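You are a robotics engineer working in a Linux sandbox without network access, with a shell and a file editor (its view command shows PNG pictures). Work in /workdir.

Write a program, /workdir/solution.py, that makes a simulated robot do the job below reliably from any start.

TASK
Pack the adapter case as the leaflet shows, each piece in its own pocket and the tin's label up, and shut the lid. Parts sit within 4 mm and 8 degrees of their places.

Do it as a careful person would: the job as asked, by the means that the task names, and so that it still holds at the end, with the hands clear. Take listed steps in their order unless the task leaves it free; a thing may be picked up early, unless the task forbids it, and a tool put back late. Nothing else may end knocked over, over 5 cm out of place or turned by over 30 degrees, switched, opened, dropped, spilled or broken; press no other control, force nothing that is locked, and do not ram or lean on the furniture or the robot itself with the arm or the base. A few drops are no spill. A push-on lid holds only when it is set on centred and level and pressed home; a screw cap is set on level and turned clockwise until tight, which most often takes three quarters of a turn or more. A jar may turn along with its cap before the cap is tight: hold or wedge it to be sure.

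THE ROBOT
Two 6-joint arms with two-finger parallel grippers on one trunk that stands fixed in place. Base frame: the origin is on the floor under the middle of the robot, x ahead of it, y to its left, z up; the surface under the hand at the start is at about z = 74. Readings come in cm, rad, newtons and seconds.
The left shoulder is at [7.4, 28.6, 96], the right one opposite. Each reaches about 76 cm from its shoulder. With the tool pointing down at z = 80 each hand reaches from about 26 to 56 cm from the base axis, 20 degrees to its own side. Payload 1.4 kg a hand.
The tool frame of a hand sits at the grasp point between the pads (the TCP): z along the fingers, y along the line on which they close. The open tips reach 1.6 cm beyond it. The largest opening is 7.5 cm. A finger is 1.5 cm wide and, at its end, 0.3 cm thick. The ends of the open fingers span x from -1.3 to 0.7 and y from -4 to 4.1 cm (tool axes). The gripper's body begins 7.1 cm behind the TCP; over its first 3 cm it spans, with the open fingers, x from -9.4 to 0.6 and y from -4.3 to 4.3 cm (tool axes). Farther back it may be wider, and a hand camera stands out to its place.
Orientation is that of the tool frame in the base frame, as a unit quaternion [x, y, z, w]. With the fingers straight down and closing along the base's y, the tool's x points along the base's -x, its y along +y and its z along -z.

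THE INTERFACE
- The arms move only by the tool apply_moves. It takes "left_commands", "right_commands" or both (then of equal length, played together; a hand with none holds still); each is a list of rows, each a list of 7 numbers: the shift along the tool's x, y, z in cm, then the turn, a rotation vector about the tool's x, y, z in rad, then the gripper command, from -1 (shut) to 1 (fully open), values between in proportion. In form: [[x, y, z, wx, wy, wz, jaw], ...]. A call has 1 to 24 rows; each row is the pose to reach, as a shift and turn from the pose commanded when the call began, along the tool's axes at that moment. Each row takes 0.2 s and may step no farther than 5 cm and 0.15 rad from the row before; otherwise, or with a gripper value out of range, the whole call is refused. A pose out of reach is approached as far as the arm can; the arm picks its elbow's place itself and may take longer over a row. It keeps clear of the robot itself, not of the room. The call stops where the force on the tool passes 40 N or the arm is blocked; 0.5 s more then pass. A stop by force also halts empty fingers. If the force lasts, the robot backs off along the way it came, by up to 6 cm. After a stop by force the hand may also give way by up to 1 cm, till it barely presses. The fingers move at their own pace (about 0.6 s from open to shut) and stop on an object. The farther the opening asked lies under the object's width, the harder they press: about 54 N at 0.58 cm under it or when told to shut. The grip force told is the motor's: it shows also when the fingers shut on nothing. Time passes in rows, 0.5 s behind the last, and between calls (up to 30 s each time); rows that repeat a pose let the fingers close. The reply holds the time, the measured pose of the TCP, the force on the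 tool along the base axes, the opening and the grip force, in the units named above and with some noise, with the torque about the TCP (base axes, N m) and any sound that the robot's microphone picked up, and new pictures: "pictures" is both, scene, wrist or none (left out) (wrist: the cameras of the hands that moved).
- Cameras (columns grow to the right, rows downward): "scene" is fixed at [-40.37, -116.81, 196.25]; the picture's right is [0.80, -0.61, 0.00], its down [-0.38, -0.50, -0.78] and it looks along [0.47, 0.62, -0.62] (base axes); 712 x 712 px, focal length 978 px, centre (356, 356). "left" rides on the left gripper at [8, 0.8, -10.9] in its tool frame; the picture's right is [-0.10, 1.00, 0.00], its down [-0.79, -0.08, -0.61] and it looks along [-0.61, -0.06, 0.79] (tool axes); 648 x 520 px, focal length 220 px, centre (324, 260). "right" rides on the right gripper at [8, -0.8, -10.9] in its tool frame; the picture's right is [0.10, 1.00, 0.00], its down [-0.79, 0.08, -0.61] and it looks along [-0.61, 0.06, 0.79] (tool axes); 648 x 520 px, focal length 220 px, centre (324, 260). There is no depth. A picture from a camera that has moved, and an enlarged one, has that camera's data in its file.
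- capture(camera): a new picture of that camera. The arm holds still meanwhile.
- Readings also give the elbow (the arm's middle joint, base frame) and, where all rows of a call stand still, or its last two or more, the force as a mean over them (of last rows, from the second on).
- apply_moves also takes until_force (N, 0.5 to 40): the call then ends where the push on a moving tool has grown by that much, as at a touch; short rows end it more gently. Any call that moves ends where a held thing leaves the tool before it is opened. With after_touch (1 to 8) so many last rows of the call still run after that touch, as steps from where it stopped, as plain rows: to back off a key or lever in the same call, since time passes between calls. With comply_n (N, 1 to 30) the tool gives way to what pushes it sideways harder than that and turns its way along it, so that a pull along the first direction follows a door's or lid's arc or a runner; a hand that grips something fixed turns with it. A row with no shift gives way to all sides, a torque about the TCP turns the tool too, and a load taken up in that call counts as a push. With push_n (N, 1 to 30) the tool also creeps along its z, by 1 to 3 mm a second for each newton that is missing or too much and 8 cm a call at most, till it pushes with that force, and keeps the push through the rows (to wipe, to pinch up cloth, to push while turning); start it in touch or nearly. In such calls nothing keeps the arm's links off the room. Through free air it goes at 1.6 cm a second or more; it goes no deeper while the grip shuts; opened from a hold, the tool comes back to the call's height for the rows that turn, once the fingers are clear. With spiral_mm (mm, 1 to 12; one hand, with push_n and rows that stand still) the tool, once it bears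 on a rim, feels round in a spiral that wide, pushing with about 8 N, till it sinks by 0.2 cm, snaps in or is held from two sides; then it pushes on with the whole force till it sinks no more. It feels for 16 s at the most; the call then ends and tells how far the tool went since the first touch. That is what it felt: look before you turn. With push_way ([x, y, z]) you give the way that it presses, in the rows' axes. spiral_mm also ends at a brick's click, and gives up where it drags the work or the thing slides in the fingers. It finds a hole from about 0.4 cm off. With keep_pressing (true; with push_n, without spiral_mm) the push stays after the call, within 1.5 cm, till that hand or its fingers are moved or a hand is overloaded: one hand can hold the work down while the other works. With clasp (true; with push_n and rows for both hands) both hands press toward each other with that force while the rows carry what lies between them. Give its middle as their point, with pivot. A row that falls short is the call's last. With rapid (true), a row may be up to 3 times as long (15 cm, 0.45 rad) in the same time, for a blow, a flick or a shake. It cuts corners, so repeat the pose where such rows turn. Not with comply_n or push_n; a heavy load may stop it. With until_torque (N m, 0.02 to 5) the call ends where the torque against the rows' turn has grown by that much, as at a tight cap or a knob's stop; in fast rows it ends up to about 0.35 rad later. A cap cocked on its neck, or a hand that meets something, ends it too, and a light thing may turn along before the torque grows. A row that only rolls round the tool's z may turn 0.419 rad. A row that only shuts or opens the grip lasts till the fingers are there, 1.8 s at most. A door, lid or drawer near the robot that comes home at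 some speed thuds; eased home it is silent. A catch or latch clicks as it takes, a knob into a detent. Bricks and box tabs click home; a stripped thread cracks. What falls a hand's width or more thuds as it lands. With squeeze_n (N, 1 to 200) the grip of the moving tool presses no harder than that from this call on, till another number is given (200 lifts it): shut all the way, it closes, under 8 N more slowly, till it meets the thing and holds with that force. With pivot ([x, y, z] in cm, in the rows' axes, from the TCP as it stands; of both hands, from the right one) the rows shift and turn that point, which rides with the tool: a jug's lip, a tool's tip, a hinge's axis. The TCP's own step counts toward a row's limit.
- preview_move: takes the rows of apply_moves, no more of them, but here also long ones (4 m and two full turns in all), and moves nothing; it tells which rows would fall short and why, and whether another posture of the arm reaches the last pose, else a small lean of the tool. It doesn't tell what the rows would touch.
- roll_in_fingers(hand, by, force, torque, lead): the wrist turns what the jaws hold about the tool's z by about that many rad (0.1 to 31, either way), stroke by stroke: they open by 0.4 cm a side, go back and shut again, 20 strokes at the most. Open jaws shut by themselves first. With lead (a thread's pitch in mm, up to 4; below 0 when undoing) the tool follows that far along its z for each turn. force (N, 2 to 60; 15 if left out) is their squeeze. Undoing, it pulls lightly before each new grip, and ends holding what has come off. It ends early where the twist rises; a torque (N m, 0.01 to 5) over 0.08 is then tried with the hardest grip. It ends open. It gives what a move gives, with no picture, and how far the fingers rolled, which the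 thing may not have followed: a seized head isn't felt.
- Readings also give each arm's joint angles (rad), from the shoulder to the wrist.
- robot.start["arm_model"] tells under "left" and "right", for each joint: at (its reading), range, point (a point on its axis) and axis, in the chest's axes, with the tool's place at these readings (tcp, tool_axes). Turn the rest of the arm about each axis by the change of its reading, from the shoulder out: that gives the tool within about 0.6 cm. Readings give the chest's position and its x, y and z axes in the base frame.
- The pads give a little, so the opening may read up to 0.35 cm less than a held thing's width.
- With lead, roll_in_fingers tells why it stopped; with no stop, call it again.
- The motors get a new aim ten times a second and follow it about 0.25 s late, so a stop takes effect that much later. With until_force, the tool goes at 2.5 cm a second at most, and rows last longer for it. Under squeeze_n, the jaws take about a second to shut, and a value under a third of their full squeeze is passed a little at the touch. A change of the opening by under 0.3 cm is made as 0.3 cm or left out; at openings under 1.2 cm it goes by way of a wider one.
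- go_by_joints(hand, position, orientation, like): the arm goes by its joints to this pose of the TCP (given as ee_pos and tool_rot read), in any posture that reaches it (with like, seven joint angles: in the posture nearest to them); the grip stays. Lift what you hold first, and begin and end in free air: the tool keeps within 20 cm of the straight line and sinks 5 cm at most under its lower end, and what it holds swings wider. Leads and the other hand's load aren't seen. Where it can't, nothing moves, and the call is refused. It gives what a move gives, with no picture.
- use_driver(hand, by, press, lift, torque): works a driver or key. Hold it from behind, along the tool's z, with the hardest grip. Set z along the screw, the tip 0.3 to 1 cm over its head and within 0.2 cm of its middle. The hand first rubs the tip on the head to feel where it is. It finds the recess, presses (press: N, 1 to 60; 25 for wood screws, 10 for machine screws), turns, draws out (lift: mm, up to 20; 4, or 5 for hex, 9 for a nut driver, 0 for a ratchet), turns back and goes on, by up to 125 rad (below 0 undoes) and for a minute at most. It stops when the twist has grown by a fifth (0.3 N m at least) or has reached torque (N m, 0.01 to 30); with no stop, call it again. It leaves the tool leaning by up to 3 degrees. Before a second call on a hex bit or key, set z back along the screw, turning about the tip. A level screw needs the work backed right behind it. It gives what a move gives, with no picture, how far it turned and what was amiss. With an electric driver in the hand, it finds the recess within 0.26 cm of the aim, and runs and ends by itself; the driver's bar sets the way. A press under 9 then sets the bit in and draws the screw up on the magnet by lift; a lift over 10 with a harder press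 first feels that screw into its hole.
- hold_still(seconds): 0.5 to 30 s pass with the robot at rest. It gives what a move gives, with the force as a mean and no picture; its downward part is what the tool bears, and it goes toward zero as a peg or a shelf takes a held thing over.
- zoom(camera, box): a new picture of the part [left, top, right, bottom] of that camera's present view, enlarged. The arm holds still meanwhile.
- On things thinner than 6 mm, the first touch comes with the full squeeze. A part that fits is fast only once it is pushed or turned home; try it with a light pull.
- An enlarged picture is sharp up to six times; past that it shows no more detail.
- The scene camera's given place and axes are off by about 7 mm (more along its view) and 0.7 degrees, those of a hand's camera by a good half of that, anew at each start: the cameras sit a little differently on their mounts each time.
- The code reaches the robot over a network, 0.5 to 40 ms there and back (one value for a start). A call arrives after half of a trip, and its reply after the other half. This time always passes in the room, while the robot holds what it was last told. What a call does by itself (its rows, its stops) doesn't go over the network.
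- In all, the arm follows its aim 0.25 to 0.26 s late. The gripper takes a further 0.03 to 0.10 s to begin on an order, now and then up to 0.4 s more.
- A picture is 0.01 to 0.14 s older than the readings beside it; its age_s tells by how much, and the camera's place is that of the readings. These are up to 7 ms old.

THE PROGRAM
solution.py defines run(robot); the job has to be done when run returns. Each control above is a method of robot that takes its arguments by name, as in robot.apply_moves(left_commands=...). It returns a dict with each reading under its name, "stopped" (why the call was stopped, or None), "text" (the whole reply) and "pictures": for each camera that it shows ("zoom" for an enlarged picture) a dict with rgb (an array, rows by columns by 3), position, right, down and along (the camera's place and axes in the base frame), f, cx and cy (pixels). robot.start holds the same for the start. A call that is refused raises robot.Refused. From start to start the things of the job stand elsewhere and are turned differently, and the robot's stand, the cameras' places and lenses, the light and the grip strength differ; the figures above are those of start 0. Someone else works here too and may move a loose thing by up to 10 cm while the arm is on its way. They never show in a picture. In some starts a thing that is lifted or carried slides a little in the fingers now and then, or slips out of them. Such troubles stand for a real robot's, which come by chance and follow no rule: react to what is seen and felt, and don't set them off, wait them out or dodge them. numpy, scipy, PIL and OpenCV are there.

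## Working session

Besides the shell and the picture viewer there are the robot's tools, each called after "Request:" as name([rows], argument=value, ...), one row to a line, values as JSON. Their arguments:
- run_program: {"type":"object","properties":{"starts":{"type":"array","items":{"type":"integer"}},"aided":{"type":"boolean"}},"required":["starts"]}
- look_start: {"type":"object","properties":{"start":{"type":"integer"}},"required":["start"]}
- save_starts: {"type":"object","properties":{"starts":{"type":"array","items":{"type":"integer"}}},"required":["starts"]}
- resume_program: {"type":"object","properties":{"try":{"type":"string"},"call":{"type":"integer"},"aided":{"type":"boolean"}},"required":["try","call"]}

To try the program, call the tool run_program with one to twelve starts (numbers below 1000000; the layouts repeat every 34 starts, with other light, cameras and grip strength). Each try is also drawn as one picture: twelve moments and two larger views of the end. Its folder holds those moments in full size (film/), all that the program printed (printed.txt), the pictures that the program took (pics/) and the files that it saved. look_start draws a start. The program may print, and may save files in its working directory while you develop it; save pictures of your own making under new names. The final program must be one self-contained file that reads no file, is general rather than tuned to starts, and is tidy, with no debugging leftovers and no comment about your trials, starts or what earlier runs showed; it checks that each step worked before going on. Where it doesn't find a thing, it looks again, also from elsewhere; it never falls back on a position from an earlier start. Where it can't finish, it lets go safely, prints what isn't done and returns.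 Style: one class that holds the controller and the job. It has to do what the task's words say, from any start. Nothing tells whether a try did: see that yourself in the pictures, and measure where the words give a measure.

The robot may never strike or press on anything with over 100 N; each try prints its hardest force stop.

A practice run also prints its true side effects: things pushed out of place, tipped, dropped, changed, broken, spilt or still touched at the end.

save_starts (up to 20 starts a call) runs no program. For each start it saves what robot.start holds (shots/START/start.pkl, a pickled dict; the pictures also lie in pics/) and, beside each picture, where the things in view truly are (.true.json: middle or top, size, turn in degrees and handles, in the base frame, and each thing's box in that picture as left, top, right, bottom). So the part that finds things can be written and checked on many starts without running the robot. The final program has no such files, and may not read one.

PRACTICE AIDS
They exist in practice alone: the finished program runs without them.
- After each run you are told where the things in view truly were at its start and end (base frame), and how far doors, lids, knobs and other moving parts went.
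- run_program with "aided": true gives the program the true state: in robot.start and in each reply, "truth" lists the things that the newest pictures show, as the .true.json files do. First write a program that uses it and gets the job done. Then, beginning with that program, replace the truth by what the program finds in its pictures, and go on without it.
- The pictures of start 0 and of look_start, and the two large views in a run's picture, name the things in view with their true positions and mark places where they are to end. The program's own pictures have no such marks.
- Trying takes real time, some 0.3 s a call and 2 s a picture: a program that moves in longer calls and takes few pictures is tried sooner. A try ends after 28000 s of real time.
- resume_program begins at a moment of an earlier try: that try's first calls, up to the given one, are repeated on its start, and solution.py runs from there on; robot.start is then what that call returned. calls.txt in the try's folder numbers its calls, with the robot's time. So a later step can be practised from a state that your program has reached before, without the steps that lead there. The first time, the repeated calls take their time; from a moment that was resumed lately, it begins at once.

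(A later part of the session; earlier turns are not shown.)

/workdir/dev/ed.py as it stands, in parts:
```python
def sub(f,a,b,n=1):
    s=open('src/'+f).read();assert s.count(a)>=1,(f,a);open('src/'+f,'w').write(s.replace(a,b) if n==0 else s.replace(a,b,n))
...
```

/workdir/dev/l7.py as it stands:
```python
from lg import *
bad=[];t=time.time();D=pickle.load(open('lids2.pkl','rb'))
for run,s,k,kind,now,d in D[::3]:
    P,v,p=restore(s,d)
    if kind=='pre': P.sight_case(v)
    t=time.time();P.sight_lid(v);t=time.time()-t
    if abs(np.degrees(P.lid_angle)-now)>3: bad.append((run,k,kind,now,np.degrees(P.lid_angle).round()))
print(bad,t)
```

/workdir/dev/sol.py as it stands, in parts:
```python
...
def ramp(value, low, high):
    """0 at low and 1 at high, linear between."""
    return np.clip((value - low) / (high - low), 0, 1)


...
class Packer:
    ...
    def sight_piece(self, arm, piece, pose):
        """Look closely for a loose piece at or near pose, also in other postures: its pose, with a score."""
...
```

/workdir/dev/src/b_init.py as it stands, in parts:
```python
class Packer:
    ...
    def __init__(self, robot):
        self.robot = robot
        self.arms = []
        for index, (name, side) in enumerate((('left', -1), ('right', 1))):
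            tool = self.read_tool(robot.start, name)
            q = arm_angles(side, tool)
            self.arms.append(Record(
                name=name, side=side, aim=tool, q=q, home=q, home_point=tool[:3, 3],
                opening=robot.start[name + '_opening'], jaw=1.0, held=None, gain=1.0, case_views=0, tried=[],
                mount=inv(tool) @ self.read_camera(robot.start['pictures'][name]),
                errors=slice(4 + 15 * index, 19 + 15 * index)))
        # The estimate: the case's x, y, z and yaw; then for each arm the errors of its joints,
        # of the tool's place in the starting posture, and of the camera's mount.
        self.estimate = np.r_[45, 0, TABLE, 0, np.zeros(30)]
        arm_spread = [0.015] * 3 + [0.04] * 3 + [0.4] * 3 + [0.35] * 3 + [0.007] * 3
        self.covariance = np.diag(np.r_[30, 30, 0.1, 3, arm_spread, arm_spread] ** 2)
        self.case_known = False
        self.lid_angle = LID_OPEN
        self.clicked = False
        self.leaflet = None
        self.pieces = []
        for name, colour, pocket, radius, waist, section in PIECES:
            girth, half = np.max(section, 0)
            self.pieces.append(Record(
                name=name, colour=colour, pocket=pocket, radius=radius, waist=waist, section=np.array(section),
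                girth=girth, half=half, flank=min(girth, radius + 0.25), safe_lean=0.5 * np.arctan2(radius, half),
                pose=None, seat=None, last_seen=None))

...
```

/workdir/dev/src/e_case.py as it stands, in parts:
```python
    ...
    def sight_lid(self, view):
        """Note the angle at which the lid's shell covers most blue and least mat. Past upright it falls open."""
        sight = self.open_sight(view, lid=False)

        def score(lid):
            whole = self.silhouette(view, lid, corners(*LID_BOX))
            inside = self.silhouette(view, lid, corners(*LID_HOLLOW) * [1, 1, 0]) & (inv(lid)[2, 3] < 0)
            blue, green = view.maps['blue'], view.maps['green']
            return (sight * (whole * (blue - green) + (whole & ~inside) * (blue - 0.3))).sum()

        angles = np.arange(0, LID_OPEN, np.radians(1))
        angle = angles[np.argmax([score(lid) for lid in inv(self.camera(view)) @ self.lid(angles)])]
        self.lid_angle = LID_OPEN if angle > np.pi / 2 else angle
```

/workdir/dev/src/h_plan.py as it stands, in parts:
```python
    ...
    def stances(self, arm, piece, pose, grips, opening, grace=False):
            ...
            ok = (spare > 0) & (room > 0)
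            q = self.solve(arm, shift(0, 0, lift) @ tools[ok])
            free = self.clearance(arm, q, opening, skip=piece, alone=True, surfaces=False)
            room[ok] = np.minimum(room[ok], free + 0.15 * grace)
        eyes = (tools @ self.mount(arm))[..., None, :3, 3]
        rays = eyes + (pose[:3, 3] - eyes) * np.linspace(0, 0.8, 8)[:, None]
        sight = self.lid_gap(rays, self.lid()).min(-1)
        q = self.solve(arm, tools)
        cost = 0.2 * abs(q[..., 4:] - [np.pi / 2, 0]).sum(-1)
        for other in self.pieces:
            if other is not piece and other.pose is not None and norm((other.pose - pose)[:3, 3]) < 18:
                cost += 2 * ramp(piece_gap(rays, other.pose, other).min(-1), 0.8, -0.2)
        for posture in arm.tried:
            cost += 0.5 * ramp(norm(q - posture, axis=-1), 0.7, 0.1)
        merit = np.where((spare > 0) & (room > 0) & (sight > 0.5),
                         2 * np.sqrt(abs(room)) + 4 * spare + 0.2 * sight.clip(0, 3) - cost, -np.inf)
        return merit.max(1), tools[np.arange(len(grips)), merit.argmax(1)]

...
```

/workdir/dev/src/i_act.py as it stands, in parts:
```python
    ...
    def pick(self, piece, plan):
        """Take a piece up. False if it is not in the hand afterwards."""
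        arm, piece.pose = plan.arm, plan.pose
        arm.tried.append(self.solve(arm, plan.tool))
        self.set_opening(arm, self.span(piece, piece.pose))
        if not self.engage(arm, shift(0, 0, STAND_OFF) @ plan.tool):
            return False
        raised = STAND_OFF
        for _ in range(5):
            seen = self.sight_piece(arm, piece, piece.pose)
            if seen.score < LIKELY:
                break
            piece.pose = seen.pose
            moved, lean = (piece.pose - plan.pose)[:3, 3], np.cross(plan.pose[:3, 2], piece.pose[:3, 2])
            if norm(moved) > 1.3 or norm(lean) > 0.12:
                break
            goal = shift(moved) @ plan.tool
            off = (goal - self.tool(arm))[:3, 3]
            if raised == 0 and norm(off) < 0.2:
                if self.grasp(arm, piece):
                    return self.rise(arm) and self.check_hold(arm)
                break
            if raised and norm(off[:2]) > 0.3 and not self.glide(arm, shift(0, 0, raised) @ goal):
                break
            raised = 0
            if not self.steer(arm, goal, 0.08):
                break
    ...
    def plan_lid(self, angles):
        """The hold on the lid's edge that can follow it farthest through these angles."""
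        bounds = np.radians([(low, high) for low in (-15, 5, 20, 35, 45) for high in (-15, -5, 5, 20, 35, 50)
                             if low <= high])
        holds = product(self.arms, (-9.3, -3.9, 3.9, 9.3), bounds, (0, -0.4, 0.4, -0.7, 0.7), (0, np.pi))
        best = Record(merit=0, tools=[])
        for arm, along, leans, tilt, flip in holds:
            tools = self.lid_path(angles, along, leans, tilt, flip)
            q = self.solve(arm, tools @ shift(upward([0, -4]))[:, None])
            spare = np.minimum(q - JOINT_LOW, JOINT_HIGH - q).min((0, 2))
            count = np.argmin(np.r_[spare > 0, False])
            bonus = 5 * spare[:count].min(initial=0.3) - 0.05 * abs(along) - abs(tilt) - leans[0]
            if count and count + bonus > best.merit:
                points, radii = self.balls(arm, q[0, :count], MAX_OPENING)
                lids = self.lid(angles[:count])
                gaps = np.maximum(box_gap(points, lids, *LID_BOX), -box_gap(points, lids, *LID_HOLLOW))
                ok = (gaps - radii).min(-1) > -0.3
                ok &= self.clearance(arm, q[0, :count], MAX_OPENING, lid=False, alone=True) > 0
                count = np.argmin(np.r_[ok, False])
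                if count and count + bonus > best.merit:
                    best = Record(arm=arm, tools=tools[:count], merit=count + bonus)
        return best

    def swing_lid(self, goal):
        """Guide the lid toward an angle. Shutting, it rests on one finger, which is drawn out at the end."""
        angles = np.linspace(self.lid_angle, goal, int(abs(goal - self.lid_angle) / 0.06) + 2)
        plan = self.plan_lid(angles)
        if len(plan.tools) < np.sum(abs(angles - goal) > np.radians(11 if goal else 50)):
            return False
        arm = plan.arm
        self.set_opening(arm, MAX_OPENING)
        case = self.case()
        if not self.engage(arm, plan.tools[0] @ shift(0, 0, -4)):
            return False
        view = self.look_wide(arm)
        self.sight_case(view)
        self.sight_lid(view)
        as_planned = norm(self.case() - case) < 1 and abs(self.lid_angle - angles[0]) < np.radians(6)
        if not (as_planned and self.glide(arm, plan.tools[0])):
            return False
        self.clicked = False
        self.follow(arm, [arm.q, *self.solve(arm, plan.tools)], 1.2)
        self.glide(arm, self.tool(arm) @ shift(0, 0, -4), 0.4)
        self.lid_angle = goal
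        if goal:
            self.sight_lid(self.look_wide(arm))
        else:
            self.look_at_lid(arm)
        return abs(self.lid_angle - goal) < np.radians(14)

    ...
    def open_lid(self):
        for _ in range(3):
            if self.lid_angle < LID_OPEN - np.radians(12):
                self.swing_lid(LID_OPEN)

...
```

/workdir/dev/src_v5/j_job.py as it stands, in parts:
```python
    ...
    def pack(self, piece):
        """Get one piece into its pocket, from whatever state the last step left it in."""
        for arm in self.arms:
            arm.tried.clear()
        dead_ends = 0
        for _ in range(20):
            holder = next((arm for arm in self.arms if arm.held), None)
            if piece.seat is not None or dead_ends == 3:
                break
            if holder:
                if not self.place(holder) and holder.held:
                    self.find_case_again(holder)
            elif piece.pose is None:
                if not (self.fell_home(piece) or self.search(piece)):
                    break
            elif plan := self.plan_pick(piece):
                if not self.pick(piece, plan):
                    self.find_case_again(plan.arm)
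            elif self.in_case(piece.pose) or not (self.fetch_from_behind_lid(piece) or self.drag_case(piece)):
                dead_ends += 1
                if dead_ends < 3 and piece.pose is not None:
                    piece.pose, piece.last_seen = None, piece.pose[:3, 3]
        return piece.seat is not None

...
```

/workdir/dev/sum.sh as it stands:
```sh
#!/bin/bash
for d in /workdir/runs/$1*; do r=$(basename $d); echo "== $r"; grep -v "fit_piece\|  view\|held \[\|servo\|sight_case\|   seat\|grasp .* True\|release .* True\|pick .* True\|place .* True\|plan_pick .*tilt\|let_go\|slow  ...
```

```bash
cd /workdir/dev; cp -r src src_v6; python - <<'EOF'
from ed import *
sub('e_case.py','''        """Note the angle at which the lid's shell covers most blue and least mat. Past upright it falls open."""''',
'''        """Note the angle at which the lid's shell covers most blue, least mat and foam. Past upright it falls open."""''')
sub('e_case.py','''            blue, green = view.maps['blue'], view.maps['green']
            return (sight * (whole * (blue - green) + (whole & ~inside) * (blue - 0.3))).sum()''',
'''            blue, green, dark = (view.maps[name] for name in ('blue', 'green', 'dark'))
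            return (sight * (whole * (blue - green) + (whole & ~inside) * (blue - dark - 0.3))).sum()''')
sub('i_act.py',"abs(self.lid_angle - angles[0]) < np.radians(6)","abs(self.lid_angle - angles[0]) < np.radians(10)")
sub('i_act.py',"        for _ in range(5):\n            seen = self.sight_piece(arm, piece, piece.pose)","        for tolerance in (0.2, 0.2, 0.2, 0.26, 0.33, 0.4):\n            seen = self.sight_piece(arm, piece, piece.pose)")
sub('i_act.py',"if raised == 0 and norm(off) < 0.2:","if raised == 0 and norm(off) < tolerance:")
sub('h_plan.py',"        cost = 0.2 * abs(q[..., 4:] - [np.pi / 2, 0]).sum(-1)\n","        cost = 0.2 * abs(q[..., 4:] - [np.pi / 2, 0]).sum(-1) + ramp(q[..., 2], 0.9, 0.5)\n")
sub('b_init.py',"[0.015] * 3 + [0.04] * 3","[0.015] * 3 + [0.05] * 3")
EOF
grep -n "open_lid\|lid_angle" src/*.py; sed -n 1,200p hook_log.py | head -150
```

```text
src/b_init.py:21:        self.lid_angle = LID_OPEN
src/b_init.py:77:        return self.case() @ shift(HINGE) @ turn(0, -(self.lid_angle if angle is None else angle))
src/e_case.py:124:        self.lid_angle = LID_OPEN if angle > np.pi / 2 else angle
src/h_plan.py:91:        fitting = [np.isfinite(self.supposing(lid_angle=LID_OPEN).at_pocket(arm, piece, grips)[0]) for arm in self.arms]
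src/i_act.py:243:        angles = np.linspace(self.lid_angle, goal, int(abs(goal - self.lid_angle) / 0.06) + 2)
src/i_act.py:255:        as_planned = norm(self.case() - case) < 1 and abs(self.lid_angle - angles[0]) < np.radians(10)
src/i_act.py:261:        self.lid_angle = goal
src/i_act.py:266:        return abs(self.lid_angle - goal) < np.radians(14)
src/i_act.py:302:        if not self.supposing(lid_angle=LID_UPRIGHT).plan_pick(piece, direct=False):
src/i_act.py:309:        self.open_lid()
src/i_act.py:312:    def open_lid(self):
src/i_act.py:314:            if self.lid_angle < LID_OPEN - np.radians(12):
src/j_job.py:31:            if self.lid_angle > np.radians(14) and not self.swing_lid(0):
src/j_job.py:34:            caught = self.clicked and self.lid_angle <= np.radians(3) or self.press_lid()
src/j_job.py:35:            if caught and self.lid_angle <= np.radians(3):

    # dev logging
    tag=('wide',None)
    def log(self,*a):
        with open('trace.txt','a') as f: print(*a,file=f)
    def dev_wrap(self):
        import pickle,copy,time,sys
        self.devlog=[];rb=self.robot;me=self;self.stack=[];self.tp={}
        def truth(r):
            me.truth=r['truth']
            for t in r['truth']:
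                c=np.array(t.get('centre',[0,0,0]));k=t['name']
                if k=='brass adapter' or any(w in k for w in('plug','carton','leaflet')): continue
                if k in me.tp and norm(me.tp[k]-c)>0.6 and not any(a.held and a.held.piece.name.split()[0] in k and a.held.piece.name.split()[-1] in k for a in me.arms): me.log('   TRUTH moved',k,me.tp[k],c,t.get('tilt'))
                me.tp[k]=c
        class Spy:
            start=rb.start;Refused=rb.Refused
            def __getattr__(s,n):
                def call(**k):
                    r=getattr(rb,n)(**k)
                    if 'truth' in r: truth(r)
                    if n=='zoom': me.raws.append(r['pictures']['zoom']['rgb'])
                    if n!='zoom' and 'time_s' in r:
                        me.now=r['time_s']
                        x=[l for l in r['text'].split('\n') if l and not l.startswith(('left_','right_','chest','time','truth','left joints allow','right joints allow'))]
                        if x or r['stopped'] or 'push_n' in k: me.log('   !!',r['time_s'],n,r['stopped'],x)
                    return r
                return call
        self.robot=Spy();self.truth=None;self.now=0
        shoot=self.shoot
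        def sh(arm,boxes):
            self.raws=[];v=shoot(arm,boxes)
            n,pc=self.stack[-1] if self.stack else ('',None)
            self.tag=('wide' if len(boxes)==2 else n.replace('sight_over_pocket','place').replace('sight_piece','pick'),pc or (arm.held and arm.held.piece.name) or None)
            self.devlog.append(dict(tag=self.tag[0],piece=self.tag[1],arm=arm.name,mount=arm.mount,home=(arm.home,arm.home_point),q=v.q,opening=v.opening,png=cv2.imencode('.jpg',np.hstack(self.raws),[1,97,cv2.IMWRITE_JPEG_SAMPLING_FACTOR,cv2.IMWRITE_JPEG_SAMPLING_FACTOR_444])[1],f=v.f,centre=v.centre,gain=arm.gain,
               est=self.estimate.copy(),cov=self.covariance.copy(),pieces=copy.deepcopy(self.pieces),held=arm.held and (arm.held.piece.name,arm.held.pose.copy()),truth=self.truth,leaflet=self.leaflet,lid=self.lid_angle,time=self.now,known=self.case_known))
            self.log('  view',len(self.devlog)-1,*self.tag,arm.name,self.now);return v
        self.shoot=sh
        for n in ('pick','place','set_down','plan_pick','grasp','release','engage','sight_piece','sight_held','sight_case','route','swing_lid','plan_lid','fetch_from_behind_lid','search','pick_out','sight_lid','sits_home','shut_lid','check_hold','fit_piece','find_case_again','press_lid','survey','inspect','let_go','sight_over_pocket','drag_case','plan_drag','plan_rest'):
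            if hasattr(self,n):
                def w(n=n,f=getattr(self,n),raw=getattr(type(self),n)):
                    def g(who,*a,**k):
                        if who is not self: return raw(who,*a,**k)
                        nm=[x.name for x in a if hasattr(x,'name')]
                        pc=[x.name for x in a if hasattr(x,'section')]+[x.held.piece.name for x in a if getattr(x,'held',None)]
                        self.stack.append((n,pc[0] if pc else None))
                        t=time.time();r=f(*a,**k);self.stack.pop()
                        if n=='plan_pick' and r: s=(r.arm.name,'tilt %.0f'%np.degrees(np.arccos(-r.tool[2,2])),r.tool[:3,3].round(1))
                        elif n=='plan_lid' and len(r.tools): s=(r.arm.name,len(r.tools),len(a[0]),round(r.merit,2))
                        elif n=='fit_piece': s='%.2f'%r.score;self.lastfit=r
                        elif n=='sight_lid': s=(r,np.degrees(self.lid_angle).round())
                        elif n=='sight_held' and r:
                            s=r;h=a[0].arm.held
                            self.log('     held',h.pose[:3,3].round(2),'%.1f'%np.degrees(np.arctan2(h.pose[0,2],-h.pose[2,2])),'op',a[0].opening)
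                        elif n=='sight_over_pocket' and r:
                            s=True;self.log('     servo',(-r.off[:2]).round(2),'foot %.2f'%r.foot,'lean %.1f'%np.degrees(norm(r.lean)),'sc %.2f'%self.lastfit.score)
                        elif n in('sight_piece','pick_out'): s='%.2f'%r.score,r.pose is not None and r.pose[:3,3].round(1),r.pose is not None and '%.2f'%r.pose[2,2]
                        elif n=='plan_rest': s=r.tool is not None and ('tilt %.0f'%np.degrees(np.arccos(-r.tool[2,2])),r.pose[:3,3].round(1),'up %.2f'%(r.tool@a[0].held.pose)[2,2])
                        elif n=='plan_drag': s=r.merit,r.move
                        elif n=='grasp': s=(r,a[0].opening) if not r else r
                        elif n=='sight_case': s=r is not None;self.lastcase=r
                        elif n=='route': s=r is not None
                        else: s=r
                        if n=='sits_home':
                            cs=self.lastcase if self.lastcase is not None else inv(self.camera(a[0]))@self.case()
                            ff=self.fit_piece(a[0],a[1],cs@self.pocket_pose(a[1]),(0.1,0.1,0.3,0.02,0.02,1e-4),self.mouth(a[1])-POCKETS[a[1].pocket,3]);o=inv(cs@self.pocket_pose(a[1]))@ff.pose
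                            self.log('     seat',a[1].name,o[:3,3].round(2),'case' if self.lastcase is not None else 'est','lean %.1f'%np.degrees(np.arccos(o[2,2])),'sc %.2f'%ff.score)
                        if n=='route' and time.time()-t>2: self.log('   slow route %.1f'%(time.time()-t))
                        if not(n in('engage','route','sight_case','sight_held','sight_piece','check_hold','sight_over_pocket','sits_home') and (s is True or s is np.True_ or n=='sight_piece' and r.score>SURE)): self.log('  ',n,nm,s,'%.1fs'%(time.time()-t))
                        return r
                    return g
                setattr(type(self),n,w())
    def dev_run(self):
        import pickle,traceback
        self.dev_wrap()
        try: self.run()
        except Exception: print(traceback.format_exc())
        pickle.dump(self.devlog,open('log.pkl','wb'))
```

```bash
cd /workdir/dev; ls ../runs | tail -12; ./sum.sh 032 60
```

```text
028_start58
028_start62
028_start66
028_start84
029_start46
030_start46
031_start76
031_start80
032_start114
032_start40
032_start55
032_start67
== 032_start114
survey [] True 71.3s
pick ['large ring'] False 22.1s
find_case_again ['left'] True 6.2s
pick ['large ring'] False 7.4s
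find_case_again ['left'] True 5.8s
!! 85.0 apply_moves stopped in row 3 (left hand): the force on the tool passed its limit at 40 N (the rea
pick ['large ring'] False 10.8s
!! 89.6 apply_moves stopped in row 12 (left hand): the force on the tool passed its limit at 40 N (the re
engage ['left'] False 3.5s
find_case_again ['left'] True 8.1s
pick ['purple sleeve'] False 27.6s
find_case_again ['left'] True 12.6s
plan_pick ['blue sleeve'] None 0.2s
plan_lid [] ('left', 10, 10, (11.57)) 0.6s
sight_lid [] (None, (105.0)) 0.4s
sight_lid [] (None, (78.0)) 0.6s
swing_lid [] True 25.1s
pick ['blue sleeve'] False 36.8s
plan_lid [] ('left', 9, 9, (10.57)) 0.4s
sight_lid [] (None, (76.0)) 0.6s
sight_lid [] (None, (105.0)) 0.4s
swing_lid [] True 23.5s
fetch_from_behind_lid ['blue sleeve'] True 87.0s
plan_pick ['blue sleeve'] None 0.1s
plan_lid [] ('left', 10, 10, (11.57)) 0.4s
sight_lid [] (None, (105.0)) 0.4s
sight_lid [] (None, (78.0)) 0.4s
swing_lid [] True 18.5s
plan_rest ['left'] ('tilt 0', ([26. , 4. , 75.6]), 'up 1.00') 0.3s
set_down ['left'] True 11.0s
plan_lid [] ('left', 9, 9, (10.57)) 0.5s
sight_lid [] (None, (76.0)) 0.4s
sight_lid [] (None, (105.0)) 0.9s
swing_lid [] True 14.9s
fetch_from_behind_lid ['blue sleeve'] True 66.0s
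place ['left'] False 76.5s
find_case_again ['left'] True 8.2s
inspect [] True 33.0s
plan_lid [] ('left', 26, 32, (25.27)) 0.9s
sight_lid [] (None, (105.0)) 0.8s
sight_lid [] (None, (0.0)) 0.4s
swing_lid [] True 30.8s
shut_lid [] True 30.8s
== 032_start40
survey [] True 73.2s
TRUTH moved small drive hub [53.7 36.9 75.9] [51.4 32.4 75.9] 0
pick ['small hub'] False 7.0s
find_case_again ['left'] True 5.2s
pick_out ['small hub'] ('0.66', ([51.1, 32.1, 75.8]), '1.00') 3.8s
search ['small hub'] True 8.5s
inspect [] True 25.5s
plan_lid [] ('left', 30, 32, (29.59)) 0.8s
sight_lid [] (None, (105.0)) 0.6s
!! 709.5 apply_moves None ['heard: click']
sight_lid [] (None, (0.0)) 0.4s
swing_lid [] True 42.9s
shut_lid [] True 42.9s
== 032_start55
survey [] True 100.2s
inspect [] True 26.7s
plan_lid [] ('left', 30, 32, (31.17)) 0.8s
sight_lid [] (None, (105.0)) 0.5s
!! 634.6 apply_moves None ['heard: click']
sight_lid [] (None, (0.0)) 0.5s
swing_lid [] True 30.1s
shut_lid [] True 30.1s
== 032_start67
survey [] True 73.1s
plan_pick ['yellow sleeve'] None 0.1s
plan_lid [] ('right', 10, 10, (11.57)) 0.4s
sight_lid [] (None, (105.0)) 0.3s
sight_lid [] (None, (79.0)) 0.2s
swing_lid [] True 20.6s
pick ['yellow sleeve'] False 27.1s
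plan_lid [] ('right', 9, 9, (10.57)) 0.7s
sight_lid [] (None, (68.0)) 0.6s
swing_lid [] False 7.2s
plan_lid [] ('right', 12, 12, (13.57)) 0.7s
sight_lid [] (None, (78.0)) 0.4s
swing_lid [] False 5.4s
plan_lid [] ('right', 9, 9, (10.57)) 0.4s
sight_lid [] (None, (68.0)) 0.5s
swing_lid [] False 5.1s
fetch_from_behind_lid ['yellow sleeve'] True 66.1s
plan_rest ['right'] ('tilt 35', ([ 50. , -24. , 75.6]), 'up 1.00') 0.3s
set_down ['right'] True 14.3s
plan_rest ['right'] ('tilt 0', ([ 50. , -24. , 75.6]), 'up 1.00') 0.5s
set_down ['right'] True 10.5s
plan_rest ['right'] ('tilt 0', ([ 50. , -24. , 75.6]), 'up 1.00') 0.4s
set_down ['right'] True 13.0s
plan_rest ['right'] ('tilt 1', ([ 50. , -24. , 75.6]), 'up 1.00') 0.3s
set_down ['right'] True 16.9s
plan_rest ['right'] ('tilt 15', ([ 50. , -24. , 75.6]), 'up 1.00') 0.3s
set_down ['right'] True 17.5s
plan_rest ['right'] ('tilt 0', ([ 50. , -24. , 75.6]), 'up 1.00') 0.4s
set_down ['right'] True 20.1s
plan_rest ['right'] ('tilt 0', ([ 50. , -24. , 75.6]), 'up 1.00') 0.4s
set_down ['right'] True 17.2s
plan_rest ['right'] ('tilt 35', ([ 50. , -24. , 75.6]), 'up 1.00') 0.4s
set_down ['right'] True 13.8s
plan_rest ['right'] ('tilt 22', ([ 50. , -24. , 75.6]), 'up 1.00') 0.3s
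set_down ['right'] True 13.6s
plan_rest ['right'] ('tilt 8', ([ 50. , -24. , 75.6]), 'up 1.00') 0.3s
set_down ['right'] True 11.3s
plan_rest ['right'] ('tilt 0', ([ 46. , -28. , 75.6]), 'up 1.00') 0.3s
set_down ['right'] True 10.5s
plan_rest ['right'] ('tilt 0', ([ 46. , -28. , 75.6]), 'up 1.00') 0.5s
set_down ['right'] True 12.8s
plan_rest ['right'] ('tilt 0', ([ 46. , -28. , 75.6]), 'up 1.00') 0.6s
set_down ['right'] True 15.3s
plan_rest ['right'] ('tilt 22', ([ 46. , -28. , 75.6]), 'up 1.00') 0.5s
set_down ['right'] True 13.7s
plan_rest ['right'] ('tilt 0', ([ 46. , -28. , 75.6]), 'up 1.00') 0.3s
set_down ['right'] True 11.3s
plan_rest ['right'] ('tilt 22', ([ 46. , -28. , 75.6]), 'up 1.00') 0.3s
set_down ['right'] True 16.0s
plan_rest ['right'] ('tilt 22', ([ 46. , -28. , 75.6]), 'up 1.00') 0.3s
set_down ['right'] True 17.7s
plan_rest ['right'] ('tilt 15', ([ 46. , -28. , 75.6]), 'up 1.00') 0.4s
set_down ['right'] True 17.6s
plan_rest ['right'] ('tilt 40', ([ 46. , -28. , 75.6]), 'up 1.00') 0.3s
set_down ['right'] True 11.6s
plan_rest ['right'] ('tilt 0', ([ 46. , -28. , 75.6]), 'up 1.00') 0.3s
set_down ['right'] True 27.6s
plan_rest ['right'] ('tilt 0', ([ 38. , -32. , 75.6]), 'up 1.00') 0.3s
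set_down ['right'] True 13.0s
plan_rest ['right'] ('tilt 0', ([ 38. , -32. , 75.6]), 'up 1.00') 0.5s
```

```bash
cd /workdir/dev; python - <<'EOF'
from ed import *
sub('i_act.py',"        holds = product(self.arms, (-9.3, -3.9, 3.9, 9.3), bounds, (0, -0.4, 0.4, -0.7, 0.7), (0, np.pi))",
"        free_arms = [arm for arm in self.arms if not arm.held]\n        holds = product(free_arms, (-9.3, -3.9, 3.9, 9.3), bounds, (0, -0.4, 0.4, -0.7, 0.7), (0, np.pi))")
sub('j_job.py',"""            holder = next((arm for arm in self.arms if arm.held), None)
            if piece.seat is not None or dead_ends == 3:
                break
""","""            if piece.seat is not None or dead_ends == 3:
                break
            self.open_lid()
            holder = next((arm for arm in self.arms if arm.held), None)
""")
sub('i_act.py',"""        self.open_lid()
        return bool(plan) or""","""        self.open_lid()
        return bool(plan) or""")
EOF
awk 'length>120' src/*.py; ./build.sh hook_log.py; cat q4.py; timeout 500 python l7.py
```

```text
1799 ../solution.py
from q3 import *
# feasibility of all picks and routes with true places
for s in eval(sys.argv[1]):
    P=world(s);o=[];t=time.time();slow=0
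    for a in P.arms: a.q=P.solve(a,shift(26,-44*a.side,100)@pointing_down(-0.6*a.side,0))
    def go(arm,pose,what):
        global slow
        ot=P.other(arm);pk=P.solve(ot,shift(26,-44*ot.side,100)@pointing_down(-0.6*ot.side,0))
        t=time.time()
        if norm(ot.q-pk)>0.01:
            if P.route(ot,pk) is None: o.append('NOPARK')
            ot.q=pk
        q0=arm.q;g=P.solve(arm,pose);r=P.route(arm,g);arm.q=g;slow=max(slow,time.time()-t)
        if r is None:
            o.append('NOROUTE-'+what)
            if len(sys.argv)>2:
                for q in (q0,g):
                    pts,rr=P.balls(arm,q,arm.opening if arm.held else (arm.jaw+1)*3.75,arm.held)
                    out={'table':pts[:,2]-TABLE,'case':box_gap(pts,P.case(),*CASE_BOX),'shelf':box_gap(pts,np.eye(4),*SHELF_BOX)-1.8,'leaf':99+rr if P.leaflet is None else box_gap(pts,P.leaflet,*LEAFLET_BOX)-1,'lid':P.lid_gap(pts,P.lid())}
                    for p in P.pieces:
                        if P.place_of(p) is not None: out[p.name]=piece_gap(pts,P.place_of(p),p)
                    res={k:(float((g_-rr).min().round(2)),int((g_-rr).argmin())) for k,g_ in out.items()}
                    print(q.round(2),P.frames(arm,q)[-1][:3,3].round(1),sorted(res.items(),key=lambda x:x[1][0])[:3],len(rr))
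    for i,p in enumerate(P.pieces):
        if p.pose is None: o.append('?');p.seat=P.pocket_pose(p);continue
        pl=P.plan_pick(p);tag=''
        if pl is None:
            P.lid_angle=LID_UPRIGHT;pl=P.plan_pick(p,False);tag='L'
        if pl is None: o.append('FAIL%d'%i)
        else:
            arm=pl.arm;arm.jaw=2*P.span(p,pl.pose)/7.5-1;go(arm,shift(0,0,3.2)@pl.tool,'pick%d'%i)
            grip=inv(pl.tool)@pl.pose;arm.held=R(piece=p,pose=grip);arm.opening=2*p.radius;p.pose=None
            m,tl=P.at_pocket(arm,p,inv(grip)[None],True)
            if np.isinf(m[0]) or tag: tag+='R'
            else: go(arm,shift(0,0,3.2)@tl[0],'place%d'%i)
            arm.held=None;arm.jaw=2*min(2*p.radius+0.5,7.5)/7.5-1
            o.append('%s%d%s'%(arm.name[0],round(np.degrees(np.arccos(-pl.tool[2,2]))),tag))
            if tag: arm.q=P.solve(arm,shift(26,-44*arm.side,100)@pointing_down(-0.6*arm.side,0))
        P.lid_angle=LID_OPEN;p.pose=None;p.seat=P.pocket_pose(p)
    print(s,' '.join(o),'%.0fs slow %.1f'%(time.time()-t,slow),flush=True)
[('022_start57', 44, 'post', 78.0, np.float64(73.0)), ('025_start69', 9, 'post', 75.2, np.float64(80.0)), ('028_start46', 83, 'post', 77.0, np.float64(66.0)), ('031_start80', 126, 'post', 105.0, np.float64(89.0))] 0.29625463485717773
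```

Request:
run_program(starts=[135,128,145], aided=true)

```text
start 135: the program ran to its end; ended at 764 s after 420 calls; force stops 0; side effects: none; picture: runs/033_start135/film.png
truly, at the start (base frame, cm): adapter case middle [39.5, -3.4, 75.3], turned -173.0 degrees; large pilot ring middle [49.8, 41.5, 75.1], turned -82.0 degrees; large drive hub middle [46.5, 13.3, 76.1], turned 19.0 degrees; small pilot ring middle [24.5, 28.3, 75.1], turned 110.0 degrees; small drive hub middle [37.4, 12.7, 75.9], turned -8.0 degrees; red injector sleeve middle [23.0, -10.8, 75.6], turned -125.0 degrees; yellow injector sleeve middle [51.8, -15.6, 75.6], turned 77.0 degrees; purple injector sleeve middle [45.2, -27.0, 75.6], turned -105.0 degrees; blue injector sleeve middle [39.8, -30.4, 75.6], turned -20.0 degrees; brass adapter middle [63.0, -6.2, 76.1], turned 177.0 degrees; brass adapter middle [56.9, -3.3, 76.1], turned 41.0 degrees; seal tin middle [62.2, 5.8, 75.3], turned 137.0 degrees; adapter case lid middle [40.9, -15.4, 83.3], turned to 105.0 degrees (shut 0.0, open 105.0)
truly, at the end (base frame, cm): adapter case middle [39.5, -3.3, 75.3], turned -173.0 degrees; large pilot ring middle [46.6, -5.5, 76.1], turned 179.0 degrees; large drive hub middle [46.6, -5.5, 77.1], turned 32.0 degrees; small pilot ring middle [45.9, 1.2, 76.1], turned 131.0 degrees; small drive hub middle [45.8, 1.2, 76.9], turned -17.0 degrees; red injector sleeve middle [41.2, -6.8, 76.4], turned -44.0 degrees; seal tin middle [31.8, -0.8, 76.3], turned 106.0 degrees; o-ring carton middle [36.5, -59.5, 74.8], turned -96.0 degrees; blue square plug middle [29.0, 67.3, 74.8], turned 180.0 degrees; nozzle carton middle [45.5, -59.5, 74.9], turned -82.0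 degrees; red square plug middle [34.0, 67.3, 74.8], turned 180.0 degrees; green square plug middle [39.0, 67.3, 74.8], turned 180.0 degrees; brown mailer left inner wall middle [33.0, -71.9, 74.1], turned to -0.0 degrees (shut 90.0, open 0.0); brown mailer left wall top middle [33.0, -75.0, 74.1], turned to -0.0 degrees (shut 90.0, open 0.0); brown mailer left outer wall middle [33.0, -78.3, 74.1], turned to -0.0 degrees (shut 90.0, open 0.0); brown mailer left front ear middle [25.1, -79.3, 74.1], turned to -0.0 degrees (shut 90.0, open 0.0)
truly, parts that move: adapter case lid turns from 0 (shut) to 105 (open) degrees: 105 at the start, -0 to 105 on the way, -0 at the end; brown mailer left inner wall turns from 90 (shut) to 0 (open) degrees: -0 at the start, -0 to -0 on the way, -0 at the end; brown mailer left wall top turns from 90 (shut) to 0 (open) degrees: -0 at the start, -0 to -0 on the way, -0 at the end; brown mailer left outer wall turns from 90 (shut) to 0 (open) degrees: -0 at the start, -0 to -0 on the way, -0 at the end; brown mailer left front ear turns from 90 (shut) to 0 (open) degrees: -0 at the start, -0 to -0 on the way, -0 at the end

start 128: the program ran to its end; ended at 666 s after 366 calls; force stops 0; side effects: none; picture: runs/033_start128/film.png
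truly, at the start (base frame, cm): adapter case middle [50.5, -12.1, 75.3], turned 13.0 degrees; large pilot ring middle [44.6, 8.6, 75.1], turned -64.0 degrees; large drive hub middle [32.4, -14.3, 76.1], turned -111.0 degrees; small pilot ring middle [58.1, 7.3, 75.1], turned 120.0 degrees; small drive hub middle [41.9, 22.2, 75.9], turned -151.0 degrees; red injector sleeve middle [40.2, -27.3, 75.6], turned 12.0 degrees; yellow injector sleeve middle [58.3, -38.2, 75.6], turned 134.0 degrees; purple injector sleeve middle [31.5, -22.3, 75.6], turned -178.0 degrees; blue injector sleeve middle [32.0, -38.2, 75.6], turned 21.0 degrees; brass adapter middle [45.6, -27.2, 76.1], turned 164.0 degrees; brass adapter middle [37.7, -40.0, 76.1], turned 46.0 degrees; seal tin middle [29.7, 3.1, 75.3], turned -169.0 degrees; yellow square plug middle [29.0, 57.3, 74.8], turned 180.0 degrees; blue square plug middle [34.0, 57.3, 74.8], turned 180.0 degrees; red square plug middle [39.0, 57.3, 74.8], turned 180.0 degrees; green square plug middle [44.0, 57.3, 74.8], turned 180.0 degrees
truly, at the end (base frame, cm): adapter case middle [50.5, -12.1, 75.3], turned 13.0 degrees; large pilot ring middle [43.2, -10.7, 76.1], turned 9.0 degrees; large drive hub middle [43.2, -10.7, 77.1], turned -114.0 degrees; small pilot ring middle [44.7, -17.2, 76.1], turned 159.0 degrees; small drive hub middle [44.6, -17.1, 76.9], turned -176.0 degrees; seal tin middle [58.5, -13.8, 76.3], turned 159.0 degrees; yellow square plug middle [29.0, 57.3, 74.8], turned 180.0 degrees; blue square plug middle [34.0, 57.3, 74.8], turned 180.0 degrees; red square plug middle [39.0, 57.3, 74.8], turned 180.0 degrees; green square plug middle [44.0, 57.3, 74.8], turned 180.0 degrees; o-ring carton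 middle [41.5, -69.5, 74.8], turned -96.0 degrees; nozzle carton middle [50.5, -69.5, 74.9], turned -82.0 degrees
truly, parts that move: adapter case lid turns from 0 (shut) to 105 (open) degrees: 105 at the start, -0 to 105 on the way, -0 at the end

start 145: the program ran to its end; ended at 950 s after 505 calls; force stops 0; side effects: none; picture: runs/033_start145/film.png
truly, at the start (base frame, cm): adapter case middle [47.7, 5.0, 75.3], turned 2.0 degrees; large pilot ring middle [60.8, 24.7, 75.1], turned 172.0 degrees; large drive hub middle [30.5, 40.6, 76.1], turned 30.0 degrees; small pilot ring middle [45.7, 20.2, 75.1], turned 26.0 degrees; small drive hub middle [44.3, 27.9, 75.9], turned 84.0 degrees; red injector sleeve middle [35.9, -31.7, 75.6], turned 146.0 degrees; yellow injector sleeve middle [40.5, -19.0, 75.6], turned -87.0 degrees; purple injector sleeve middle [45.9, -17.9, 75.6], turned -27.0 degrees; blue injector sleeve middle [52.0, -28.7, 75.6], turned 169.0 degrees; brass adapter middle [57.3, -31.2, 76.1], turned 102.0 degrees; brass adapter middle [29.1, -26.7, 76.1], turned 103.0 degrees; seal tin middle [30.0, -6.1, 75.3], turned -134.0 degrees; yellow square plug middle [29.0, 67.3, 74.8], turned 180.0 degrees; blue square plug middle [34.0, 67.3, 74.8], turned 180.0 degrees; red square plug middle [39.0, 67.3, 74.8], turned 180.0 degrees; green square plug middle [44.0, 67.3, 74.8], turned 180.0 degrees
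truly, at the end (base frame, cm): adapter case middle [47.7, 5.1, 75.3], turned 2.0 degrees; large drive hub middle [40.7, 7.9, 77.1], turned -20.0 degrees; small pilot ring middle [41.0, 1.1, 76.1], turned 81.0 degrees; small drive hub middle [41.0, 1.1, 76.9], turned 42.0 degrees; yellow injector sleeve middle [49.5, 8.7, 76.4], turned -130.0 degrees; purple injector sleeve middle [52.9, 8.9, 76.4], turned -24.0 degrees; blue injector sleeve middle [56.5, 9.0, 76.4], turned -158.0 degrees; brass adapter middle [46.4, 1.4, 76.9], turned 141.0 degrees; seal tin middle [55.3, 1.9, 76.3], turned -110.0 degrees; o-ring carton middle [41.5, -59.5, 74.8], turned -96.0 degrees; yellow square plug middle [29.0, 67.3, 74.8], turned 180.0 degrees; blue square plug middle [34.0, 67.3, 74.8], turned 180.0 degrees; red square plug middle [39.0, 67.3, 74.8], turned 180.0 degrees; green square plug middle [44.0, 67.3, 74.8], turned 180.0 degrees; nozzle carton middle [50.5, -59.5, 74.9], turned -82.0 degrees; brown mailer left inner wall middle [38.0, -71.9, 74.1], turned to -0.0 degrees (shut 90.0, open 0.0)
truly, parts that move: adapter case lid turns from 0 (shut) to 105 (open) degrees: 105 at the start, -0 to 105 on the way, -0 at the end; brown mailer left inner wall turns from 90 (shut) to 0 (open) degrees: -0 at the start, -0 to -0 on the way, -0 at the end
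```

```bash
cd /workdir/dev; ./sum.sh 033 45; cat ../runs/033*/printed.txt
```

```text
== 033_start128
survey [] True 94.2s
TRUTH moved small pilot ring [58.1 7.3 75.1] [65.3 3.6 75.1] 0
pick ['small ring'] False 11.9s
find_case_again ['left'] True 5.9s
pick_out ['small ring'] ('0.71', ([65.4, 3.8, 74.7]), '1.00') 2.3s
search ['small ring'] True 8.6s
inspect [] True 24.8s
plan_lid [] ('right', 30, 32, (30.9)) 0.8s
sight_lid [] (None, (105.0)) 0.3s
!! 654.2 apply_moves None ['heard: click']
sight_lid [] (None, (0.0)) 0.3s
swing_lid [] True 36.1s
shut_lid [] True 36.1s
== 033_start135
survey [] True 61.8s
plan_pick ['yellow sleeve'] None 0.1s
plan_lid [] ('right', 10, 10, (11.57)) 0.4s
sight_lid [] (None, (105.0)) 0.4s
sight_lid [] (None, (80.0)) 0.4s
swing_lid [] True 21.1s
plan_rest ['right'] ('tilt 29', ([ 50. , -24. , 75.6]), 'up 1.00') 0.3s
set_down ['right'] True 8.9s
plan_lid [] ('right', 9, 9, (10.57)) 0.7s
sight_lid [] (None, (79.0)) 0.5s
sight_lid [] (None, (105.0)) 0.3s
swing_lid [] True 17.6s
fetch_from_behind_lid ['yellow sleeve'] True 65.6s
inspect [] True 37.2s
plan_lid [] ('left', 30, 32, (30.69)) 1.6s
sight_lid [] (None, (105.0)) 0.6s
!! 751.5 apply_moves None ['heard: click']
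sight_lid [] (None, (0.0)) 0.5s
swing_lid [] True 43.8s
shut_lid [] True 43.8s
== 033_start145
pick_out ['small ring'] ('0.00', False, False) 0.1s
pick_out ['small ring'] ('0.00', False, False) 1.5s
pick_out ['small ring'] ('0.00', False, False) 0.2s
pick_out ['small ring'] ('0.00', False, False) 3.7s
pick_out ['small ring'] ('0.00', False, False) 0.1s
pick_out ['small ring'] ('0.00', False, False) 1.9s
pick_out ['small ring'] ('0.00', False, False) 0.1s
pick_out ['small ring'] ('0.00', False, False) 2.2s
pick_out ['small ring'] ('0.00', False, False) 2.7s
search ['small ring'] False 101.5s
pick_out ['tin'] ('0.67', ([30. , -6.4, 75.4]), '1.00') 1.8s
search ['tin'] True 11.9s
survey [] True 172.3s
pick_out ['small ring'] ('0.00', False, False) 0.1s
pick_out ['small ring'] ('0.00', False, False) 0.2s
pick_out ['small ring'] ('0.00', False, False) 0.3s
pick_out ['small ring'] ('0.00', False, False) 0.1s
pick_out ['small ring'] ('0.67', ([45.7, 19.9, 75.1]), '1.00') 1.8s
search ['small ring'] True 58.7s
plan_pick ['small ring'] None 0.1s
plan_lid [] ('left', 10, 10, (11.17)) 0.7s
sight_lid [] (None, (105.0)) 0.5s
sight_lid [] (None, (79.0)) 0.5s
swing_lid [] True 14.3s
plan_rest ['left'] ('tilt 44', ([54. , 28. , 75.1]), 'up 1.00') 0.4s
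set_down ['left'] True 12.8s
plan_lid [] ('left', 9, 9, (10.22)) 0.6s
sight_lid [] (None, (80.0)) 0.3s
sight_lid [] (None, (105.0)) 0.3s
swing_lid [] True 13.9s
fetch_from_behind_lid ['small ring'] True 57.6s
TRUTH moved yellow injector sleeve [ 40.5 -19. 75.6] [ 43.3 -25.7 75.6] 0
pick ['yellow sleeve'] False 8.6s
find_case_again ['right'] True 4.3s
pick_out ['yellow sleeve'] ('0.79', ([ 43.4, -26.4, 75.6]), '1.00') 2.6s
search ['yellow sleeve'] True 7.4s
place ['right'] False 109.5s
find_case_again ['right'] True 5.0s
inspect [] True 22.9s
plan_lid [] ('left', 30, 32, (30.51)) 0.8s
sight_lid [] (None, (105.0)) 0.5s
!! 941.5 apply_moves None ['heard: click']
sight_lid [] (None, (0.0)) 0.5s
swing_lid [] True 27.2s
shut_lid [] True 27.2s
```

View /workdir/runs/033_start135/film.png

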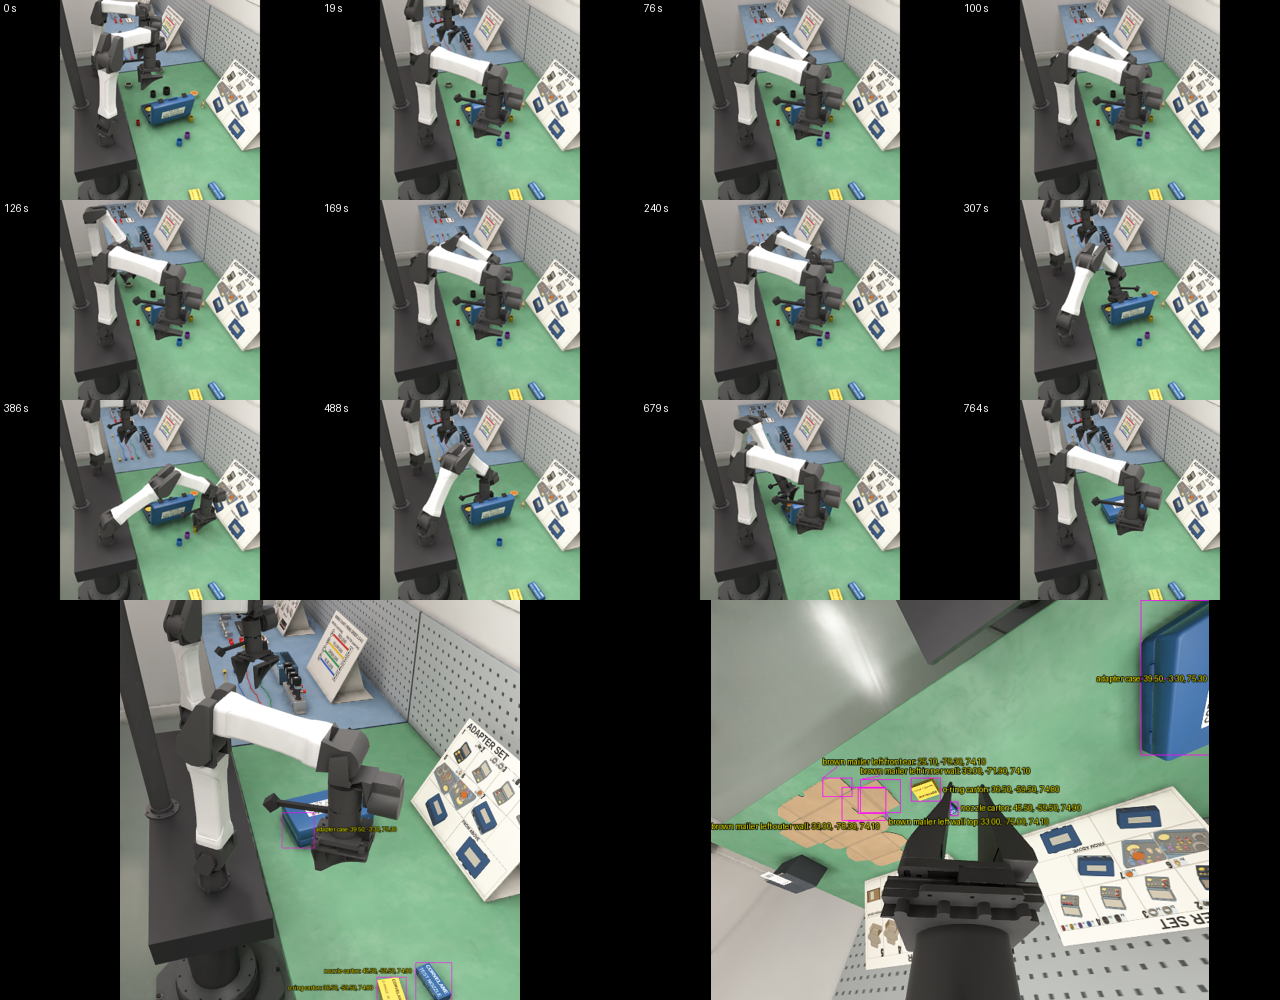

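```bash
cd /workdir/dev; grep -n "view\|pick_out\|search\|engage" ../runs/033_start145/trace.txt | head -90 | cut -c1-100 | awk '{printf "%s | ", $0} END {print ""}' | sed 's/  */ /g'; cat lg.py | head -60
```

```text
1: view 0 wide None left 4.8 | 2: view 1 wide None left 7.2 | 3: view 2 wide None left 9.6 | 4: view 3 wide None left 11.8 | 5: view 4 wide None right 17.7 | 6: view 5 wide None right 20.0 | 7: view 6 wide None right 22.3 | 8: view 7 wide None right 24.5 | 9: view 8 wide small ring left 55.0 | 11: pick_out ['small ring'] ('0.00', False, False) 0.1s | 12: view 9 wide small ring right 66.1 | 13: view 10 pick small ring right 66.1 | 17: pick_out ['small ring'] ('0.00', False, False) 1.5s | 18: view 11 wide small ring left 74.6 | 19: pick_out ['small ring'] ('0.00', False, False) 0.2s | 20: view 12 wide small ring right 82.9 | 21: view 13 pick small ring right 82.9 | 25: pick_out ['small ring'] ('0.00', False, False) 3.7s | 26: view 14 wide small ring left 91.6 | 28: pick_out ['small ring'] ('0.00', False, False) 0.1s | 29: view 15 wide small ring left 96.9 | 30: view 16 pick small ring left 96.9 | 34: pick_out ['small ring'] ('0.00', False, False) 1.9s | 35: view 17 wide small ring right 106.2 | 37: pick_out ['small ring'] ('0.00', False, False) 0.1s | 38: view 18 wide small ring left 116.7 | 40: pick_out ['small ring'] ('0.00', False, False) 0.1s | 41: view 19 wide small ring right 126.8 | 43: view 20 pick small ring right 126.8 | 46: pick_out ['small ring'] ('0.00', False, False) 2.2s | 47: view 21 wide small ring left 138.8 | 49: view 22 pick small ring left 138.8 | 53: pick_out ['small ring'] ('0.00', False, False) 2.7s | 54: search ['small ring'] False 101.5s | 55: view 23 wide tin right 152.0 | 56: view 24 pick tin right 152.0 | 59: pick_out ['tin'] ('0.67',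 array([30. , -6.4, 75.4]), '1.00') 1.8s | 60: search ['tin'] True 11.9s | 63: view 25 pick large ring left 162.8 | 66: view 26 pick large ring left 166.2 | 70: view 27 check_hold large ring left 169.7 | 74: view 28 place large ring left 185.7 | 78: view 29 place large ring left 192.8 | 82: view 30 place large ring left 198.5 | 86: view 31 place large ring left 204.3 | 91: view 32 release large ring left 207.2 | 98: view 33 wide small ring left 213.5 | 100: pick_out ['small ring'] ('0.00', False, False) 0.1s | 101: view 34 wide small ring right 225.5 | 102: pick_out ['small ring'] ('0.00', False, False) 0.2s | 103: view 35 wide small ring left 234.2 | 104: pick_out ['small ring'] ('0.00', False, False) 0.3s | 105: view 36 wide small ring right 243.1 | 106: pick_out ['small ring'] ('0.00', False, False) 0.1s | 107: view 37 wide small ring left 251.5 | 109: pick_out ['small ring'] ('0.00', False, False) 0.1s | 110: view 38 wide small ring right 262.4 | 112: pick_out ['small ring'] ('0.00', False, False) 0.1s | 113: view 39 wide small ring left 272.5 | 114: view 40 pick small ring left 272.5 | 117: pick_out ['small ring'] ('0.67', array([45.7, 19.9, 75.1]), '1.00') 1.8s | 118: search ['small ring'] True 58.7s | 121: view 41 wide None left 278.6 | 124: view 42 wide None left 287.8 | 128: view 43 pick small ring left 296.9 | 131: view 44 pick small ring left 300.6 | 135: view 45 check_hold small ring left 304.3 | 140: view 46 check_hold small ring left 311.4 | 146: view 47 wide None left 322.7 | 149: view 48 wide None left 331.7 | 154: view 49 pick small ring left 336.3 | 157: view 50 pick small ring left 341.6 | 160: view 51 pick small ring left 344.2 | 164: view 52 check_hold small ring left 347.5 | 168: view 53 place small ring left 352.8 | 172: view 54 place small ring left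 359.8 | 176: view 55 place small ring left 365.5 | 180: view 56 place small ring left 371.2 | 184: view 57 release small ring left 373.9 | 192: view 58 pick large hub left 383.1 | 195: view 59 pick large hub left 389.0 | 198: view 60 pick large hub left 390.5 | 202: view 61 check_hold large hub left 393.9 | 206: view 62 place large hub left 400.4 | 210: view 63 place large hub left 407.0 | 214: view 64 place large hub left 412.9 | 218: view 65 place large hub left 418.9 | 222: view 66 place large hub left 424.7 | 226: view 67 release large hub left 427.5 | 234: view 68 pick small hub left 433.6 | 
from off import *
import sys,copy
def openrun(run):
    run=glob.glob(f'../runs/{run}*')[0] if '/' not in run else run
    s=int(run.split('start')[1]);L=pickle.load(open(run+'/log.pkl','rb'));return s,L
def restore(s,d):
    P=Packer(R(start=pickle.load(open(f'../shots/{s%34}/start.pkl','rb'))));P.log=lambda *a:None
    arm=P.arms[d['arm']=='right'];arm.mount=d['mount'];arm.home,arm.home_point=d['home'];arm.q=d['q'];arm.opening=d['opening'];arm.gain=d['gain']
    P.estimate=d['est'].copy();P.covariance=d['cov'].copy();P.leaflet=d['leaflet'];P.lid_angle=d['lid'];P.case_known=d['known'];arm.case_views=3*d['known']
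    old=hasattr(d['pieces'][0],'bore')
    for p,o in zip(P.pieces,d["pieces"]): p.pose,p.seat=[None if x is None else x@shift(0,0,p.half*old) for x in (o.pose,o.seat)]
    by={p.name:p for p in P.pieces}
    if d['held']: arm.held=R(piece=by[d['held'][0]],pose=d['held'][1]@shift(0,0,by[d['held'][0]].half*old))
    raw=cv2.imdecode(d['png'],1);v=P.develop(arm,np.split(raw,raw.shape[1]//648,1),d['f'],d['centre']);v.raw=raw
    return P,v,by.get(d['piece'])
def draw(P,v,im,pose,outline,col=(0,0,255)):
    for e in outline(inv(pose)[:3,3]):
        for u in P.project(v,pose,e.points):
            if abs(u).max()<5000: cv2.circle(im,tuple(np.round(u).astype(int)),2,col,-1)
def show(items,cols=4,size=(432,347),out='m0.png',over=True):
    ims=[];lab=[]
    for run,ks in items:
        s,L=openrun(run)
        for k in ks:
            d=L[k];P,v,p=restore(s,d);im=v.raw[...,::-1].copy();fb=inv(P.camera(v))
            if over:
                if P.case_known: draw(P,v,im,fb@P.case(),P.case_outline,(255,0,255))
                for q in P.pieces:
                    pose=inv(P.mount(v.arm))@v.arm.held.pose if v.arm.held and v.arm.held.piece is q else None if P.place_of(q) is None else fb@P.place_of(q)
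                    if pose is not None and (q is p or p is None): draw(P,v,im,pose,lambda e:P.piece_outline(q,e))
            ims.append(im);lab.append(f"{s}:{k} {d['tag']} {d['piece']}")
    mont(ims,cols,out,size,lab)
if __name__=='__main__':
    a=sys.argv[1:];kw={}
    if a[0]=='-n': kw['over']=False;a=a[1:]
    if a[0]=='-w': kw.update(cols=2,size=(864,347));a=a[1:]
    if a[0]=='-b': kw.update(cols=3,size=(600,481));a=a[1:]
    show([(r,eval('np.r_['+k+']')) for r,k in zip(a[::2],a[1::2])],**kw)
```

```bash
cd /workdir/dev; python lg.py -n -w 033_start145 8,9,11,12,33,34,35,39
```

```text
(no output)
```

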